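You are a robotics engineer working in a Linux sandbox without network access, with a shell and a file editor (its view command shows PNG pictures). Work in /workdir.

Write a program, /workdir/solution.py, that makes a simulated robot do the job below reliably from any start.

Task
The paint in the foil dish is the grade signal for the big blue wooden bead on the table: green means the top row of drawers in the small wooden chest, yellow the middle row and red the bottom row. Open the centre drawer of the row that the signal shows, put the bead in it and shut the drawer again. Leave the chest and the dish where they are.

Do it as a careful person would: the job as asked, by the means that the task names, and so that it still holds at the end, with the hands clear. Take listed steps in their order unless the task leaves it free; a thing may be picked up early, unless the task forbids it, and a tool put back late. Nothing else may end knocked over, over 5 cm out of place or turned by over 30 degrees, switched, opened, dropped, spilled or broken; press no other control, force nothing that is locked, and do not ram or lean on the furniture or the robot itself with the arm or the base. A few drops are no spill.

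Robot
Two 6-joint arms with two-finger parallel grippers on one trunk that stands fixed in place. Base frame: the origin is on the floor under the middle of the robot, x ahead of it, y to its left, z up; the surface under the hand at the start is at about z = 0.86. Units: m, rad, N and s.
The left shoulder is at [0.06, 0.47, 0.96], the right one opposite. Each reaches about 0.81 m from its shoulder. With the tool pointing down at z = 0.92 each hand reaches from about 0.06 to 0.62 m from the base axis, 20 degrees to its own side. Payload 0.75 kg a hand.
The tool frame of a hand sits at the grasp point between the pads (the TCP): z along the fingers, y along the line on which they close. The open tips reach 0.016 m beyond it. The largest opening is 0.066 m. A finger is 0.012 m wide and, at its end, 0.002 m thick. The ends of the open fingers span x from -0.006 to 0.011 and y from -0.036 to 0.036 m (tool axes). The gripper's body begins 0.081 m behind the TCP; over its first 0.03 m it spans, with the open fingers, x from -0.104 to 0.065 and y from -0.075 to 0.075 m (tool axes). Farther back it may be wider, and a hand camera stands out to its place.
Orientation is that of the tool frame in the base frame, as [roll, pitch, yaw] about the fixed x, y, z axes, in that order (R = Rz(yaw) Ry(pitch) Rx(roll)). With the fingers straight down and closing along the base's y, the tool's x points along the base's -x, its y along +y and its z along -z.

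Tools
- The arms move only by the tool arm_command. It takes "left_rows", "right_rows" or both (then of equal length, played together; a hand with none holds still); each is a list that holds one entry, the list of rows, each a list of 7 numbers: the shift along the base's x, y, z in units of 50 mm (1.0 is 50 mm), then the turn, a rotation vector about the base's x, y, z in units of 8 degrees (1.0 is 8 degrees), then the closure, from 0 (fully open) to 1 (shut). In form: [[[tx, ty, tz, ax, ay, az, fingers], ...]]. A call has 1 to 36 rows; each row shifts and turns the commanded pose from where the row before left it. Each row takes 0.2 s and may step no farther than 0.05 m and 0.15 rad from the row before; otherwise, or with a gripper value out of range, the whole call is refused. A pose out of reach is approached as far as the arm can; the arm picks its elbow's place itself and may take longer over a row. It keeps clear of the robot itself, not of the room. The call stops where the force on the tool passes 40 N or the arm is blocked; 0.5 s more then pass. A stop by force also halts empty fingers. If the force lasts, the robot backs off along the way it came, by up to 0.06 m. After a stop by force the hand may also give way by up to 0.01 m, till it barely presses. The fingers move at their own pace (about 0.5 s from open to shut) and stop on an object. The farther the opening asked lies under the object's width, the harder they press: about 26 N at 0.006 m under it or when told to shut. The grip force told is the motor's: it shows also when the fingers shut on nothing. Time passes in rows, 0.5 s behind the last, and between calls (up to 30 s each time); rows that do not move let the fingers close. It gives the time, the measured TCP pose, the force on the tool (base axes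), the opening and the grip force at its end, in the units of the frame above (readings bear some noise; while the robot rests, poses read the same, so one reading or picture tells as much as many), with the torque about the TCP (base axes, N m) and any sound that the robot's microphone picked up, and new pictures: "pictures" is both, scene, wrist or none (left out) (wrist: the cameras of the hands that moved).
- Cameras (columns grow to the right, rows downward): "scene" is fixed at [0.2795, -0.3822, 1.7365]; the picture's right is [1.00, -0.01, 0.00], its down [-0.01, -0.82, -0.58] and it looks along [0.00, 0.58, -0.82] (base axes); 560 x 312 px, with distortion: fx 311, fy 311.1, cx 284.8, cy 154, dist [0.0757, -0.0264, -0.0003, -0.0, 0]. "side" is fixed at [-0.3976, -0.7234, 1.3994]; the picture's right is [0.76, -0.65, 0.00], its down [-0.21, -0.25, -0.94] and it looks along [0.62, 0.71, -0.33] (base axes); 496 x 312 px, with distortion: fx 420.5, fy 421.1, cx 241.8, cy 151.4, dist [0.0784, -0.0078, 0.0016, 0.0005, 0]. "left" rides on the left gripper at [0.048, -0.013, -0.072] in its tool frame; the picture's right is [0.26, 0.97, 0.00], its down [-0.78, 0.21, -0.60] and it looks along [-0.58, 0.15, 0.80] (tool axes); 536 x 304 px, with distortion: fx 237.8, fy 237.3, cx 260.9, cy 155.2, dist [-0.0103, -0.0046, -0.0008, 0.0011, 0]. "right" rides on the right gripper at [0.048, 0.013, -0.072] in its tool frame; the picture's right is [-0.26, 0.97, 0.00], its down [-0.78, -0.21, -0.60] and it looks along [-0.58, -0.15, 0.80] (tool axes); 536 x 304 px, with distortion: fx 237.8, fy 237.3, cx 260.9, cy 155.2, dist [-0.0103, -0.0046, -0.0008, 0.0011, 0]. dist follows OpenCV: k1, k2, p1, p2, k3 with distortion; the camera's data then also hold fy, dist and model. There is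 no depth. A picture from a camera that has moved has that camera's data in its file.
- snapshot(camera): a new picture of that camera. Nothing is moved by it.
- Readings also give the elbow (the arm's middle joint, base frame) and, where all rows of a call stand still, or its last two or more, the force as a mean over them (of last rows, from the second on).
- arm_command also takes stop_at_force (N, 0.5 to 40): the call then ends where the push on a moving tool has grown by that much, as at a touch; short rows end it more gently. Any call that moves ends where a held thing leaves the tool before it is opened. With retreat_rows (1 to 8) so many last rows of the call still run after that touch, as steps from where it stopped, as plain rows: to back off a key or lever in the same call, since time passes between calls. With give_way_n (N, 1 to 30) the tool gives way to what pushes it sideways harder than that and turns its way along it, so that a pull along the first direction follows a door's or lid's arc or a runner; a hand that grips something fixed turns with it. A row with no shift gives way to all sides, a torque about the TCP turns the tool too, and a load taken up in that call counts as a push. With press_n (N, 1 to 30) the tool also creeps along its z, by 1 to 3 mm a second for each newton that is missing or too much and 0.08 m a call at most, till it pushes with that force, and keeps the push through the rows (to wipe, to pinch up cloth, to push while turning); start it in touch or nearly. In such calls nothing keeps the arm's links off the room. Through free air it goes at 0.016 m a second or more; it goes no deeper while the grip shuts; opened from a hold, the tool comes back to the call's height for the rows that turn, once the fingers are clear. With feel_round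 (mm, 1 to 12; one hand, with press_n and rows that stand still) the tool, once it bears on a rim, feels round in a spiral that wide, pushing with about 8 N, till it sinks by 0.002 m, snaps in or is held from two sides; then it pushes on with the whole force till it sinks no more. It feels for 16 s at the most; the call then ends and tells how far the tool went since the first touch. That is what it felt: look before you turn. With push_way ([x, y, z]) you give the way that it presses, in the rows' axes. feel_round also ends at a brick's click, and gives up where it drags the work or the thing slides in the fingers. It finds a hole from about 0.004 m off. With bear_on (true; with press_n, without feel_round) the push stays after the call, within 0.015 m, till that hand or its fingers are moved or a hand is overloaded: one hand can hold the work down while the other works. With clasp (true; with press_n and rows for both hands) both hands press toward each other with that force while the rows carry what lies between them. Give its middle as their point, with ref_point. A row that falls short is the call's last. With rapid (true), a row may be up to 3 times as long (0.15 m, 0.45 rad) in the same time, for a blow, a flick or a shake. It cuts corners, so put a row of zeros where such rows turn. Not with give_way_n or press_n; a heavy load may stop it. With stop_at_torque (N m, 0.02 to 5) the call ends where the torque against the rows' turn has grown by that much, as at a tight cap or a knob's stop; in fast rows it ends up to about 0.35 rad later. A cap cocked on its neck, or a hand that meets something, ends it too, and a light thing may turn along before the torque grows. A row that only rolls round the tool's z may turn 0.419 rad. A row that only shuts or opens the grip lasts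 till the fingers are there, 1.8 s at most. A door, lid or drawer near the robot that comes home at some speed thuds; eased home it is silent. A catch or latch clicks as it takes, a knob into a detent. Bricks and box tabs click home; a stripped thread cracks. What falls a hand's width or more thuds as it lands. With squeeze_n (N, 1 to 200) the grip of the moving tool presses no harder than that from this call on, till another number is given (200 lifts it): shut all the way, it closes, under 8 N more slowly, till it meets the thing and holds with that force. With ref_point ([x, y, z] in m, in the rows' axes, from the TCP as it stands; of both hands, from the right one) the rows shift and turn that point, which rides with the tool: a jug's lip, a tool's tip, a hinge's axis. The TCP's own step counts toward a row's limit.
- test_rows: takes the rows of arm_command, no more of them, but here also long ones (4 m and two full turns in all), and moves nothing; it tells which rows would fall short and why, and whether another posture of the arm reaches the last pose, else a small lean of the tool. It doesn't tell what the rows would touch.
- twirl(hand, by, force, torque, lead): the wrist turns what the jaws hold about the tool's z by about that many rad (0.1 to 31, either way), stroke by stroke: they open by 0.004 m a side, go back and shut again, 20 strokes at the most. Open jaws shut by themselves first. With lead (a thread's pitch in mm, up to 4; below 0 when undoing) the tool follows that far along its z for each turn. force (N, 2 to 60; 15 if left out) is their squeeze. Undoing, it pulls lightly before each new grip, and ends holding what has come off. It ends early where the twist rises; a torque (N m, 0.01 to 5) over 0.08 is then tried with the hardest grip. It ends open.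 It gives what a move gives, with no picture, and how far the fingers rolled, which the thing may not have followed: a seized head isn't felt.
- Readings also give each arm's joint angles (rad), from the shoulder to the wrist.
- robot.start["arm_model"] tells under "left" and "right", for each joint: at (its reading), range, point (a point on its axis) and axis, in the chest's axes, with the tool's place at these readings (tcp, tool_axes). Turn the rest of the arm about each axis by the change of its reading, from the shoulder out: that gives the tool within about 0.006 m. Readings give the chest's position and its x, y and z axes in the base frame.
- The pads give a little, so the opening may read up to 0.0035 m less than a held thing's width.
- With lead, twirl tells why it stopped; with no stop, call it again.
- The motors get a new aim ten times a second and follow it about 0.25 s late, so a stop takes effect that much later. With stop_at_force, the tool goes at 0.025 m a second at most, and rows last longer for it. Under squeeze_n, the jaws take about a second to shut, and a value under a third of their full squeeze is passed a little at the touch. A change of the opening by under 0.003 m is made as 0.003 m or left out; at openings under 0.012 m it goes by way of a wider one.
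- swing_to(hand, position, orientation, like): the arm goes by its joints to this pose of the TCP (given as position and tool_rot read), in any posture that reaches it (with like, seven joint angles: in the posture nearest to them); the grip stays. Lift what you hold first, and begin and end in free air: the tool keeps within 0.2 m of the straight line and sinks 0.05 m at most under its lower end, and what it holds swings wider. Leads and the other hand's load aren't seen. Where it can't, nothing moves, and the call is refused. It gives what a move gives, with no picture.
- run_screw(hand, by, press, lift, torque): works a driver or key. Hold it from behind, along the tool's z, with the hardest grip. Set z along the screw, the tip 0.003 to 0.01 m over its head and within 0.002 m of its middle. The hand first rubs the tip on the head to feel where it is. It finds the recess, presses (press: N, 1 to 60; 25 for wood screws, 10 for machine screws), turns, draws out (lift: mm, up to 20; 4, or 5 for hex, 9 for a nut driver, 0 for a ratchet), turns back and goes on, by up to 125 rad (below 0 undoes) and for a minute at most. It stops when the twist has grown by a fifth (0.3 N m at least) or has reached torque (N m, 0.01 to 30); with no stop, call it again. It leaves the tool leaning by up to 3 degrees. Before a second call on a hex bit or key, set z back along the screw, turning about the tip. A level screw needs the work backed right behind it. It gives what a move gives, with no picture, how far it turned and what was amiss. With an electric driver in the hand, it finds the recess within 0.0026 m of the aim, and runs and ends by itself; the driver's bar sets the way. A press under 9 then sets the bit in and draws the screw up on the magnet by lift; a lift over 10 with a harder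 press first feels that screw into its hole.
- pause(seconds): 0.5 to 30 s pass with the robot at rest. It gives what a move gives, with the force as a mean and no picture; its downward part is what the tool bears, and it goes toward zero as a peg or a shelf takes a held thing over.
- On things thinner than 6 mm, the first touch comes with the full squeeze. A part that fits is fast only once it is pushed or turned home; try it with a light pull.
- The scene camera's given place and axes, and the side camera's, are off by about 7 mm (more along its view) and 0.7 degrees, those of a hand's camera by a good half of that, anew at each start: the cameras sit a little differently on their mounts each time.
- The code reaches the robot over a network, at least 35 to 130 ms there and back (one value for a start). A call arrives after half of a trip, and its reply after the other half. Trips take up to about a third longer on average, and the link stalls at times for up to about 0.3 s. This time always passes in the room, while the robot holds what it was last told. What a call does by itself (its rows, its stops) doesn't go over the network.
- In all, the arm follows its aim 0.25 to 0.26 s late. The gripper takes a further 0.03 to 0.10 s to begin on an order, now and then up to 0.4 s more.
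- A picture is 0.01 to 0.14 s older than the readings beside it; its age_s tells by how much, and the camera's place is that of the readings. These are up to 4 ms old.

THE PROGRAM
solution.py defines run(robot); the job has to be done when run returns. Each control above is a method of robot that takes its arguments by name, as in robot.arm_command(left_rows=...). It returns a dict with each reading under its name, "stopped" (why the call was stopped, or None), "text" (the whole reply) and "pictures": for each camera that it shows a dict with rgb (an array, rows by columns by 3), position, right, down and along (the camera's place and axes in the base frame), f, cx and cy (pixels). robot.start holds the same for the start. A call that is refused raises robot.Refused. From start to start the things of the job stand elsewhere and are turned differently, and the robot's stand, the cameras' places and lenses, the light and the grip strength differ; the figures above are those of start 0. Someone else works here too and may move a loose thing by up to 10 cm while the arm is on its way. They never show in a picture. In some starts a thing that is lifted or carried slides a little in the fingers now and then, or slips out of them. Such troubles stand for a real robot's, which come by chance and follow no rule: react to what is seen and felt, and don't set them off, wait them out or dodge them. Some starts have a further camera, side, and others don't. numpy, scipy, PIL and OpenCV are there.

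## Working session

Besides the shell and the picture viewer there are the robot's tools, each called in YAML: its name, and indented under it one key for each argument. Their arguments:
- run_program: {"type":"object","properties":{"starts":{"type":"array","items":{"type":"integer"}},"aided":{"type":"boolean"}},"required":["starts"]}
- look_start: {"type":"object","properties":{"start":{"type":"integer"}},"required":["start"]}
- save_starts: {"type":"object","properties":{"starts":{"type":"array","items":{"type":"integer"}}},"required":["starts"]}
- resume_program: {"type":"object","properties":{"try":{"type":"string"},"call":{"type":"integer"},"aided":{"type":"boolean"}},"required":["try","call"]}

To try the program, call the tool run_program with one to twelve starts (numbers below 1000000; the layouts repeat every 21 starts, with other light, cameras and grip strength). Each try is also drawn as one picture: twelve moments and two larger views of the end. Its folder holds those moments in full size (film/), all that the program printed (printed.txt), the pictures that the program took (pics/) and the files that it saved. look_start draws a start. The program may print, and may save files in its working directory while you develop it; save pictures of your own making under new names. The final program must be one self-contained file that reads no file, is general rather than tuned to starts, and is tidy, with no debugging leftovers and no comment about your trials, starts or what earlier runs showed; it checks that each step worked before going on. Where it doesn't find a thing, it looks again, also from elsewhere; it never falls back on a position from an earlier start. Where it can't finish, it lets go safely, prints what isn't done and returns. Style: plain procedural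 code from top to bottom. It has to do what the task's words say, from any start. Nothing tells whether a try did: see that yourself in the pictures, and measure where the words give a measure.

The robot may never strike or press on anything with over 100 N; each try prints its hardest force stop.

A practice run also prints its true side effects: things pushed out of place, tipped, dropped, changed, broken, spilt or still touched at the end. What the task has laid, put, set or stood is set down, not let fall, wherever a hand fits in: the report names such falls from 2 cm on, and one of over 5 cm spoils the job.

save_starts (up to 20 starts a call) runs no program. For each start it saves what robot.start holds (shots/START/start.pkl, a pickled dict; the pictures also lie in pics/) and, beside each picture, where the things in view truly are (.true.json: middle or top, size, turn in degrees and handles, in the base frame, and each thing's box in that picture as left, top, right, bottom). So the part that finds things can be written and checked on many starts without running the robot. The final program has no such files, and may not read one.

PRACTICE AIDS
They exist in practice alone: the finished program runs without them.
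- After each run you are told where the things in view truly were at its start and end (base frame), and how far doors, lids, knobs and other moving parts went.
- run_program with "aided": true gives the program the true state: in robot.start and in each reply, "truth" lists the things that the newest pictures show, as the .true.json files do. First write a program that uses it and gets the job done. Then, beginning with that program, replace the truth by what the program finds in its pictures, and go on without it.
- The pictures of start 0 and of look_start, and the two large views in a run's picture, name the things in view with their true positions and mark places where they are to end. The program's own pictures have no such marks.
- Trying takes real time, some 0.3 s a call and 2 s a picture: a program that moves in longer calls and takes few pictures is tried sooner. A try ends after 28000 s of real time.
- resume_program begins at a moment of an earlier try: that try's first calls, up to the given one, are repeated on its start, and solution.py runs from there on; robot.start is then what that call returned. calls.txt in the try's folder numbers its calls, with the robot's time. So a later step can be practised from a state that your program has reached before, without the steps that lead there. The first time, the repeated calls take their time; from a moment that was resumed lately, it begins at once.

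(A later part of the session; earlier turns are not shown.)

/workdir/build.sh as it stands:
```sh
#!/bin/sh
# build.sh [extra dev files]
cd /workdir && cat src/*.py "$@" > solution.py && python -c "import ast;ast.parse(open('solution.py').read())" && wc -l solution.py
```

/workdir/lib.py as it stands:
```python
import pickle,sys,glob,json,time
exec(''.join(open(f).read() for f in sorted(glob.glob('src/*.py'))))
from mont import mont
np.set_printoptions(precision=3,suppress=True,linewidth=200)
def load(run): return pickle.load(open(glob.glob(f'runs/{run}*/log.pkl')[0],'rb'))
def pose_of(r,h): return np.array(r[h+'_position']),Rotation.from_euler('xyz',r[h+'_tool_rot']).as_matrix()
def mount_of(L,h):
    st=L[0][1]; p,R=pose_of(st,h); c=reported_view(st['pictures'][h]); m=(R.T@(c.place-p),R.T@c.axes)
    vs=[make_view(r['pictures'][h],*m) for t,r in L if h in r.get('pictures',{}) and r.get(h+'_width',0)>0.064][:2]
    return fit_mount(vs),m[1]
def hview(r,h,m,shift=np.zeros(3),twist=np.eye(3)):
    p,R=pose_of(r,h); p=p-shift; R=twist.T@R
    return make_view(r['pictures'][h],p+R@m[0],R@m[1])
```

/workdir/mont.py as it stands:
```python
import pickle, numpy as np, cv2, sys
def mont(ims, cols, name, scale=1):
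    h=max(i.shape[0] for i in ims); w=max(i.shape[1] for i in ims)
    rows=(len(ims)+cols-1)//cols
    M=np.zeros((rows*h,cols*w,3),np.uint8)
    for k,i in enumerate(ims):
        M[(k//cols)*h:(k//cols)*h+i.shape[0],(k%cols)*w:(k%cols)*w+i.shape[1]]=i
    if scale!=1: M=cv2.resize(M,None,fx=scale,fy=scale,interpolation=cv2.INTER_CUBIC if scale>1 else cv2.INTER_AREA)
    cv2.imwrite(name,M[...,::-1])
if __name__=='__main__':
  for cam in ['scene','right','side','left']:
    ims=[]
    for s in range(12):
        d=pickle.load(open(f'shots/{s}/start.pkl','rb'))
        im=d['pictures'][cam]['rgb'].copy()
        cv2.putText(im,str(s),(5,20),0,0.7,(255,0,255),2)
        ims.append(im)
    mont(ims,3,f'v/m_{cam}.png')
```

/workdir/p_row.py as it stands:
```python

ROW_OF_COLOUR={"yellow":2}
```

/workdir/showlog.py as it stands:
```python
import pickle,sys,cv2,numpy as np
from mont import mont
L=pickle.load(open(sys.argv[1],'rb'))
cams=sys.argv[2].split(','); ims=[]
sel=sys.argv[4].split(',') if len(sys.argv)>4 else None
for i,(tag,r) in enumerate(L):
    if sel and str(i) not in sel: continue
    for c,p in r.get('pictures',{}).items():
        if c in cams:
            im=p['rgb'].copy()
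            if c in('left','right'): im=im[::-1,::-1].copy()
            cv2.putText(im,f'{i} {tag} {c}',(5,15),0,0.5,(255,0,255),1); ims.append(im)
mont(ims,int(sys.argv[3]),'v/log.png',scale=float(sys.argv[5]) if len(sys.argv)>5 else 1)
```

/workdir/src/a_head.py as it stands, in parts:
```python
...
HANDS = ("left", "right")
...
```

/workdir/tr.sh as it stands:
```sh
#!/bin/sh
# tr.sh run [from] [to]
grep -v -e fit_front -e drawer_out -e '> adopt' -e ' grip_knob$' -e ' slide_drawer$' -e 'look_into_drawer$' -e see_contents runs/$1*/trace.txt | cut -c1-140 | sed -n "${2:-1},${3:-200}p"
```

```bash
cd /workdir && python - <<'E'
from lib import *
for d in sorted(glob.glob('runs/01[0-7]*')):
    L=pickle.load(open(d+'/log.pkl','rb'))
    F=[(np.linalg.norm(r[h+'_contact_force']),i,t,h,r[h+'_contact_force'],r[h+'_position']) for i,(t,r) in enumerate(L) for h in HANDS if h+'_contact_force' in r]
    f=max(F); print(d[5:],round(f[0]),f[1:])
E
./tr.sh 017_start32 4 40 | grep -v -e 'pick_bead$' -e 'set_down$' -e 'face_chest$'; sed -i 's/:2}/:0}/' p_row.py; ./build.sh dbg.py p_row.py
```

```text
010_start12 31 (49, 'pick_bead', 'left', [-10.9, 28.5, -0.6], [0.3309, -0.155, 0.8917])
010_start13 33 (75, 'pick_bead', 'left', [-12.3, 30.5, -0.9], [0.3334, -0.1583, 0.8881])
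010_start14 33 (34, 'look_into_drawer', 'left', [-19.4, 22.3, -14.0], [0.3955, 0.0413, 1.0563])
010_start15 30 (55, 'pick_bead', 'left', [-10.7, 28.1, 0.0], [0.3382, -0.1581, 0.8796])
010_start16 29 (62, 'set_down', 'left', [-14.0, 22.5, -11.0], [0.3997, 0.0358, 1.0503])
010_start17 34 (52, 'pick_bead', 'left', [-12.2, 32.2, -2.1], [0.3327, -0.1625, 0.8809])
011_start13 34 (51, 'pick_bead', 'left', [-13.2, 30.9, -1.9], [0.3339, -0.1592, 0.8878])
011_start18 32 (52, 'pick_bead', 'left', [-12.1, 29.5, -1.8], [0.345, -0.1466, 0.8758])
011_start19 31 (35, 'look_into_drawer', 'left', [-18.3, 21.6, -12.5], [0.4061, 0.0298, 1.0544])
011_start20 33 (52, 'pick_bead', 'left', [-10.8, 31.2, -0.5], [0.304, -0.1978, 0.8822])
012_start22 26 (136, 'look_into_drawer', 'left', [-15.5, 18.4, -10.5], [0.393, 0.0385, 1.064])
012_start23 29 (117, 'pick_bead', 'left', [-10.5, 26.6, 0.7], [0.303, -0.0821, 0.8765])
012_start24 27 (102, 'pick_bead', 'left', [-9.3, 25.0, -3.0], [0.3012, -0.0754, 0.9155])
013_start25 35 (215, 'slide_drawer', 'right', [-15.9, -30.9, 0.7], [0.435, 0.0558, 0.9604])
013_start26 31 (47, 'pick_bead', 'left', [-10.3, 29.2, -0.4], [0.3317, -0.1614, 0.8821])
013_start27 28 (56, 'set_down', 'left', [-10.2, 22.5, -12.2], [0.3407, -0.0068, 1.0867])
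013_start28 28 (201, 'pick_bead', 'left', [7.5, -27.1, 3.2], [0.2689, -0.0428, 0.9675])
014_start25 25 (39, 'open_drawer', 'left', [-11.8, 19.8, -8.6], [0.393, 0.0292, 1.0503])
014_start26 31 (46, 'pick_bead', 'left', [-10.0, 29.5, -0.3], [0.3288, -0.1589, 0.8876])
014_start28 28 (66, 'look_into_drawer', 'left', [-16.5, 18.3, -12.7], [0.3983, 0.0326, 1.0826])
 10 -> plan_release right at [-40.  18. 150.] lean 28 toward 48 yaw 3 score 6.7
 12   -> settle_repeats 220 49
 12 -> face_chest chest [465.6  24.6 860. ] -1.4
 12 open_drawer
 21     -> grip_knob True w 0.0169 heading 0.2
 30   -> slide_drawer out 102.4
 32        TRUE big bead [ 425.    8. 1007.] 180.0 0
 34        TRUE big bead [ 340. -160.  868.] 180.0 0
 34        TRUE big bead [ 404.   72. 1007.] 180.0 0
 34        TRUE big bead [ 425.    8. 1007.] 180.0 0
 34   -> plan_release left at [-31.5  -0.  150. ] lean 24 toward -45 yaw -90 score 0.2
 37      TRUE big bead [ 340. -160.  868.] 180.0 0
 37   -> sight_bead True [ 340.6 -172.8  868. ] shiftz 1.5 in tool [-9.2  2.5 98.7]
 40   -> sight_bead True [ 340.8 -173.7  868. ] shiftz 1.0 in tool [ 1.2 -0.5 47.5]
 43   -> sight_bead True [ 340.7 -172.9  868. ] shiftz 0.5 in tool [ 4.9  0.8 19. ]
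 46   -> sight_bead True [ 340.6 -172.7  868. ] shiftz 0.3 in tool [ 4.2 -0.1 11.3]
 48 -> pick_bead True w 0.0183 left at [-131.6 -189.5    8. ] lean 36 toward -50 yaw -50 score 20.5
 55   -> settle miss 2.3 lead [ 2.  -3.4 -6.7] F [8.2, -9.3, 14.0] LANDED
 57 -> set_down True
 57 bead_in_drawer
 60        TRUE big bead [ 437.   43. 1007.] 143.0 0
 60        TRUE big bead [ 425.    8. 1007.] 180.0 0
 62        TRUE big bead [ 437.   43. 1007.] 143.0 0
 62        TRUE big bead [ 404.   72. 1007.] 180.0 0
 62        TRUE big bead [ 425.    8. 1007.] 180.0 0
 62 -> bead_in_drawer True
 62 shut_drawer
 64          TRUE big bead [ 437.   43. 1007.] 143.0 0
 71     -> grip_knob True w 0.0169 heading 0.7
 80   -> slide_drawer out -0.1
 82        TRUE big bead [ 539.   43. 1007.] 143.0 0
 82     -> settle_repeats 181 23
 82   -> face_chest chest [465.6  24.6 860. ] 0.7
1303 solution.pyTraceback (most recent call last):
  File "<stdin>", line 3, in <module>
FileNotFoundError: [Errno 2] No such file or directory: 'runs/015_start26/log.pkl'
```

run_program:
  starts: [34,35]
  aided: true

```text
start 34: the program ran to its end; ended at 78 s after 37 calls; force stops 0; side effects: none; picture: runs/018_start34/film.png
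truly, at the start (base frame, m): blanks drawer middle [0.535, 0.04, 0.949], slid to 0.0 (shut 0.0, open 0.11); big bead middle [0.34, -0.16, 0.868], turned 180.0 degrees; badges drawer middle [0.535, -0.084, 1.013], slid to 0.0 (shut 0.0, open 0.11); beads drawer middle [0.535, 0.04, 1.013], slid to 0.0 (shut 0.0, open 0.11); pegs drawer middle [0.535, -0.084, 0.949], slid to 0.0 (shut 0.0, open 0.11); small wooden chest middle [0.54, 0.04, 0.959], turned 180.0 degrees; erasers drawer middle [0.535, -0.084, 0.885], slid to 0.0 (shut 0.0, open 0.11); foil dish middle [0.35, -0.34, 0.872], turned 180.0 degrees; pictures drawer middle [0.535, 0.164, 1.013], slid to 0.0 (shut 0.0, open 0.11); spools drawer middle [0.535, 0.04, 0.885], slid to 0.0 (shut 0.0, open 0.11); glue stick cap middle [0.54, -0.32, 0.943], turned -90.0 degrees; flower painting middle [0.555, 0.32, 0.86], turned -169.0 degrees; buttons drawer middle [0.535, 0.164, 0.949], slid to 0.0 (shut 0.0, open 0.11); blunt pencil middle [0.558, -0.223, 0.864], turned -91.0 degrees; blunt pencil middle [0.578, -0.191, 0.864], turned -97.0 degrees; glue stick middle [0.54, -0.32, 0.904], turned -90.0 degrees
truly, at the end (base frame, m): blanks drawer middle [0.535, 0.04, 0.949], slid to 0.0 (shut 0.0, open 0.11); big bead middle [0.34, -0.16, 0.868], turned 180.0 degrees; foil dish middle [0.35, -0.34, 0.872], turned 180.0 degrees; glue stick cap middle [0.54, -0.32, 0.943], turned -90.0 degrees; rubber stamp middle [0.54, -0.42, 0.899], turned -102.0 degrees; pictures drawer middle [0.535, 0.164, 1.013], slid to 0.0 (shut 0.0, open 0.11); glue stick middle [0.54, -0.32, 0.904], turned -90.0 degrees; buttons drawer middle [0.535, 0.164, 0.949], slid to 0.0 (shut 0.0, open 0.11); flower painting middle [0.555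, 0.32, 0.86], turned -169.0 degrees
truly, parts that move: blanks drawer slides from 0 (shut) to 110 (open) mm: 0 at the start, 0 to 0 on the way, 0 at the end; badges drawer slides from 0 (shut) to 110 (open) mm: 0 at the start, 0 to 0 on the way, 0 at the end; beads drawer slides from 0 (shut) to 110 (open) mm: 0 at the start, 0 to 0 on the way, 0 at the end; pegs drawer slides from 0 (shut) to 110 (open) mm: 0 at the start, 0 to 0 on the way, 0 at the end; erasers drawer slides from 0 (shut) to 110 (open) mm: 0 at the start, 0 to 0 on the way, 0 at the end; pictures drawer slides from 0 (shut) to 110 (open) mm: 0 at the start, 0 to 0 on the way, 0 at the end; spools drawer slides from 0 (shut) to 110 (open) mm: 0 at the start, 0 to 0 on the way, 0 at the end; buttons drawer slides from 0 (shut) to 110 (open) mm: 0 at the start, 0 to 0 on the way, 0 at the end
The paint is yellow.
Trouble: the chest's front can't be made out.
Trouble: the chest's front can't be made out.
Trouble: the chest's front can't be made out.
Not done: the bead is not in its drawer.
calls 38 time 77.7 cpu 24

start 35: the program ran to its end; ended at 190 s after 104 calls; force stops 0; side effects: none; picture: runs/018_start35/film.png
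truly, at the start (base frame, m): blanks drawer middle [0.535, 0.04, 0.949], slid to 0.0 (shut 0.0, open 0.11); big bead middle [0.34, -0.16, 0.868], turned 180.0 degrees; pictures drawer middle [0.535, 0.164, 1.013], slid to 0.0 (shut 0.0, open 0.11); badges drawer middle [0.535, -0.084, 1.013], slid to 0.0 (shut 0.0, open 0.11); beads drawer middle [0.535, 0.04, 1.013], slid to 0.0 (shut 0.0, open 0.11); buttons drawer middle [0.535, 0.164, 0.949], slid to 0.0 (shut 0.0, open 0.11); pegs drawer middle [0.535, -0.084, 0.949], slid to 0.0 (shut 0.0, open 0.11); small wooden chest middle [0.54, 0.04, 0.959], turned 180.0 degrees; foil dish middle [0.35, -0.34, 0.872], turned 180.0 degrees; corks drawer middle [0.535, 0.164, 0.885], slid to 0.0 (shut 0.0, open 0.11); glue stick cap middle [0.54, -0.32, 0.943], turned -90.0 degrees; erasers drawer middle [0.535, -0.084, 0.885], slid to 0.0 (shut 0.0, open 0.11); spools drawer middle [0.535, 0.04, 0.885], slid to 0.0 (shut 0.0, open 0.11); glue stick middle [0.54, -0.32, 0.904], turned -90.0 degrees; blunt pencil middle [0.558, -0.223, 0.864], turned -91.0 degrees; blunt pencil middle [0.578, -0.191, 0.864], turned -97.0 degrees
truly, at the end (base frame, m): blanks drawer middle [0.536, 0.039, 0.949], slid to 0.0 (shut 0.0, open 0.11); big bead middle [0.503, 0.058, 0.879], turned 60.0 degrees; foil dish middle [0.35, -0.34, 0.872], turned 180.0 degrees; glue stick cap middle [0.54, -0.32, 0.943], turned -90.0 degrees; rubber stamp middle [0.54, -0.42, 0.899], turned -102.0 degrees; glue stick middle [0.54, -0.32, 0.904], turned -90.0 degrees; pictures drawer middle [0.535, 0.163, 1.013], slid to 0.0 (shut 0.0, open 0.11); buttons drawer middle [0.535, 0.163, 0.949], slid to 0.0 (shut 0.0, open 0.11); flower painting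 middle [0.555, 0.32, 0.86], turned -169.0 degrees; wooden plaque middle [0.56, -0.54, 0.864], turned 180.0 degrees
truly, parts that move: blanks drawer slides from 0 (shut) to 110 (open) mm: 0 at the start, 0 to 0 on the way, 0 at the end; pictures drawer slides from 0 (shut) to 110 (open) mm: 0 at the start, 0 to 0 on the way, 0 at the end; badges drawer slides from 0 (shut) to 110 (open) mm: 0 at the start, 0 to 0 on the way, 0 at the end; beads drawer slides from 0 (shut) to 110 (open) mm: 0 at the start, 0 to 0 on the way, 0 at the end; buttons drawer slides from 0 (shut) to 110 (open) mm: 0 at the start, 0 to 0 on the way, 0 at the end; pegs drawer slides from 0 (shut) to 110 (open) mm: 0 at the start, 0 to 0 on the way, 0 at the end; corks drawer slides from 0 (shut) to 110 (open) mm: 0 at the start, 0 to 0 on the way, 0 at the end; erasers drawer slides from 0 (shut) to 110 (open) mm: 0 at the start, 0 to 0 on the way, 0 at the end
The paint is yellow.
The bead is in its drawer and the drawer is shut.
calls 105 time 189.5 cpu 54
```

```bash
cd /workdir && cut -c1-150 runs/018_start34/trace.txt | head -32; python showlog.py runs/018_start34/log.pkl left,right 2 12,14,16,18 1.4; ./tr.sh 018_start35 1 70 | grep -v -e 'pick_bead$' -e 'set_down$' -e 'face_chest$'
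```

```text
  0 survey
 10 -> survey chest [519.8 -14.3 860. ] -48.0 dish [ 356. -366.  870.] bead [ 347.4 -175.   868. ]
 10 -> plan_release left at [-36.   0.  29.] lean 36 toward -48 yaw -48 score -1.8
 10 face_chest
 12   -> fit_front None
 14   -> fit_front None
 16   -> fit_front None
 18   -> fit_front None
 18 -> face_chest chest [519.8 -14.3 860. ] -48.0
 18 clear_hands
 19 -> plan_release left at [-36.   0.  29.] lean 36 toward -48 yaw -48 score -1.8
 19 face_chest
 21   -> fit_front None
 23   -> fit_front None
 25   -> fit_front None
 27   -> fit_front None
 27 -> face_chest chest [519.8 -14.3 860. ] -48.0
 27 clear_hands
 28 -> plan_release left at [-36.   0.  29.] lean 36 toward -48 yaw -48 score -1.8
 28 face_chest
 30   -> fit_front None
 32   -> fit_front None
 34   -> fit_front None
 36   -> fit_front None
 36 -> face_chest chest [519.8 -14.3 860. ] -48.0
 36 clear_hands
  0 survey
 10 -> survey chest [475.  40. 860.] 0.0 dish [ 360. -342.  870.] bead [ 349.3 -159.9  868. ]
 10 -> plan_release left at [-32.   0.  22.] lean 28 toward 0 yaw -180 score 0.2
 10 -> plan_release right at [-40.  18.  22.] lean 28 toward 45 yaw 180 score -1.5
 12   -> settle_repeats 265 51
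 12 -> face_chest chest [470.3  39.8 860. ] 0.6
 12 open_drawer
 20     -> grip_knob True w 0.0169 heading -0.1
 29   -> slide_drawer out 103.3
 31        TRUE small wooden chest [540.  39. 959.] -180.0 0
 33   -> plan_release left at [-73.  18.  41.] lean 4 toward 30 yaw -180 score -14.0
 36   -> sight_bead True [ 337.5 -158.2  868. ] shiftz 4.6 in tool [ 5.7 -9.6 84.8]
 41      TRUE big bead [ 278. -150.  868.] -180.0 0
 41   -> sight_bead False [ 337.5 -158.2  868. ] shiftz 4.6 in tool [ 2.   1.7 44. ]
 44   -> sight_bead True [ 278.  -150.3  868. ] shiftz 2.8 in tool [-10.3 -51.3  89.4]
 44 -> pick_bead False w 0.0454 left at [-120.8 -199.9    8. ] lean 36 toward -50 yaw -50 score 21.0
 46   -> sight_bead True [ 281.  -152.1  868. ] shiftz -0.9 in tool [-1.1  4.8 98.1]
 49   -> sight_bead False [ 281.  -152.1  868. ] shiftz -0.9 in tool [ 4.1  0.3 46.4]
 52   -> sight_bead True [ 278.7 -149.3  868. ] shiftz 1.8 in tool [-53.    2.5 112.2]
 52 -> pick_bead False w 0.0454 left at [-192.  -190.4    8. ] lean 24 toward -70 yaw -70 score 24.3
 54   -> sight_bead True [ 281. -152.  868.] shiftz 0.0 in tool [-3.9 -0.7 96.9]
 57   -> sight_bead True [ 281.6 -150.2  868. ] shiftz -0.4 in tool [ 4.3  1.4 46.5]
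 60   -> sight_bead True [ 281.7 -149.2  868. ] shiftz -0.8 in tool [ 5.7  1.4 19.1]
 63   -> sight_bead True [ 281.6 -149.   868. ] shiftz -0.9 in tool [ 3.3 -0.5  9.6]
 65 -> pick_bead True w 0.0187 left at [-191.4 -189.4    8. ] lean 24 toward -60 yaw -60 score 24.5
 69   -> settle miss 4.4 lead [ 1.7 -1.6  1.1] F [8.6, -11.0, 8.0]
 77 -> set_down True
 77 bead_in_drawer
 80        TRUE big bead [399.  59. 879.] 60.0 0
 82 -> bead_in_drawer True
 82 shut_drawer
 91     -> grip_knob True w 0.0169 heading -0.2
101   -> slide_drawer out 0.1
103        TRUE big bead [503.  58. 879.] 60.0 0
103        TRUE small wooden chest [541.  39. 959.] -180.0 0
103     -> settle_repeats 235 51
103   -> face_chest chest [470.3  39.8 860. ] -0.2
```

View /workdir/v/log.png

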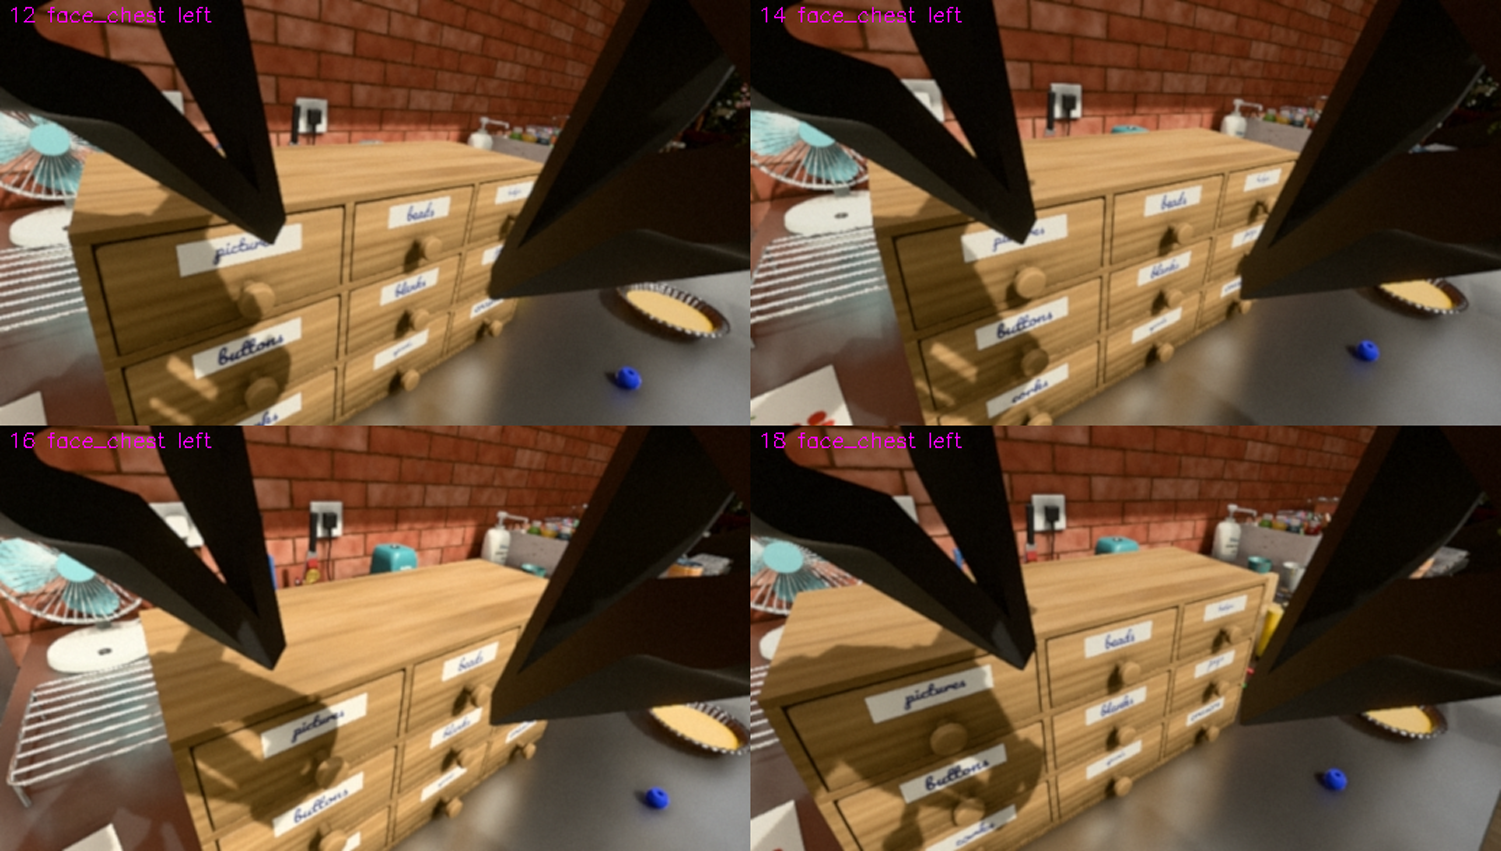

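```bash
cd /workdir && python showlog.py runs/018_start34/log.pkl left,right,scene,side 3 0,1,2,3,4,5,6,7,8,9,10 1; cat t24.py | head -30
```

```text
from lib import *
S=pickle.load(open('survey.pkl','rb'))
for n,V in S.items():
    for v in V.values(): v.rgb=v.rgb.astype(np.float32)
    o=[]
    for sel in (lambda k:k[0]!='0',lambda k:True):
        r=find_chest([v for k,v in V.items() if sel(k)]); c=r[0]+about_z(r[1])[:,0]*0.075
        o.append(f"{((c[:2]-[0.54,0.04])*1000).round()} {np.degrees(r[1]):.0f}")
    print(n,len(V),o)
ims=[]
for k,v in S[sys.argv[1]].items():
    hue,saturation,value=hue_saturation_value(v)
    wood = ramp(hue, 20, 27) * ramp(hue, 66, 58) * ramp(saturation, 0.25, 0.45)
    unknown = ramp(saturation * value, 30, 15) * np.maximum(ramp(value, 75, 50), ramp(value, 235, 250))
    s=(3*wood-2)*(1-unknown); im=(np.dstack([ramp(-s,0,2),ramp(s,0,1),unknown])*160+v.rgb*0.37).astype(np.uint8)
    for q in project(v,np.array([0.465,0.04,0.86])+grid((0,0.15),(-0.189,0.189),(0,0.198)).reshape(-1,3)): cv2.circle(im,tuple(q.astype(int).tolist()),4,(255,255,255),-1)
    if k[-4:] in('left','ight'): im=im[::-1,::-1].copy()
    cv2.putText(im,k,(5,15),0,0.5,(255,255,255),1); ims.append(im)
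mont(ims,4,'v/t24.png',scale=0.7)
```

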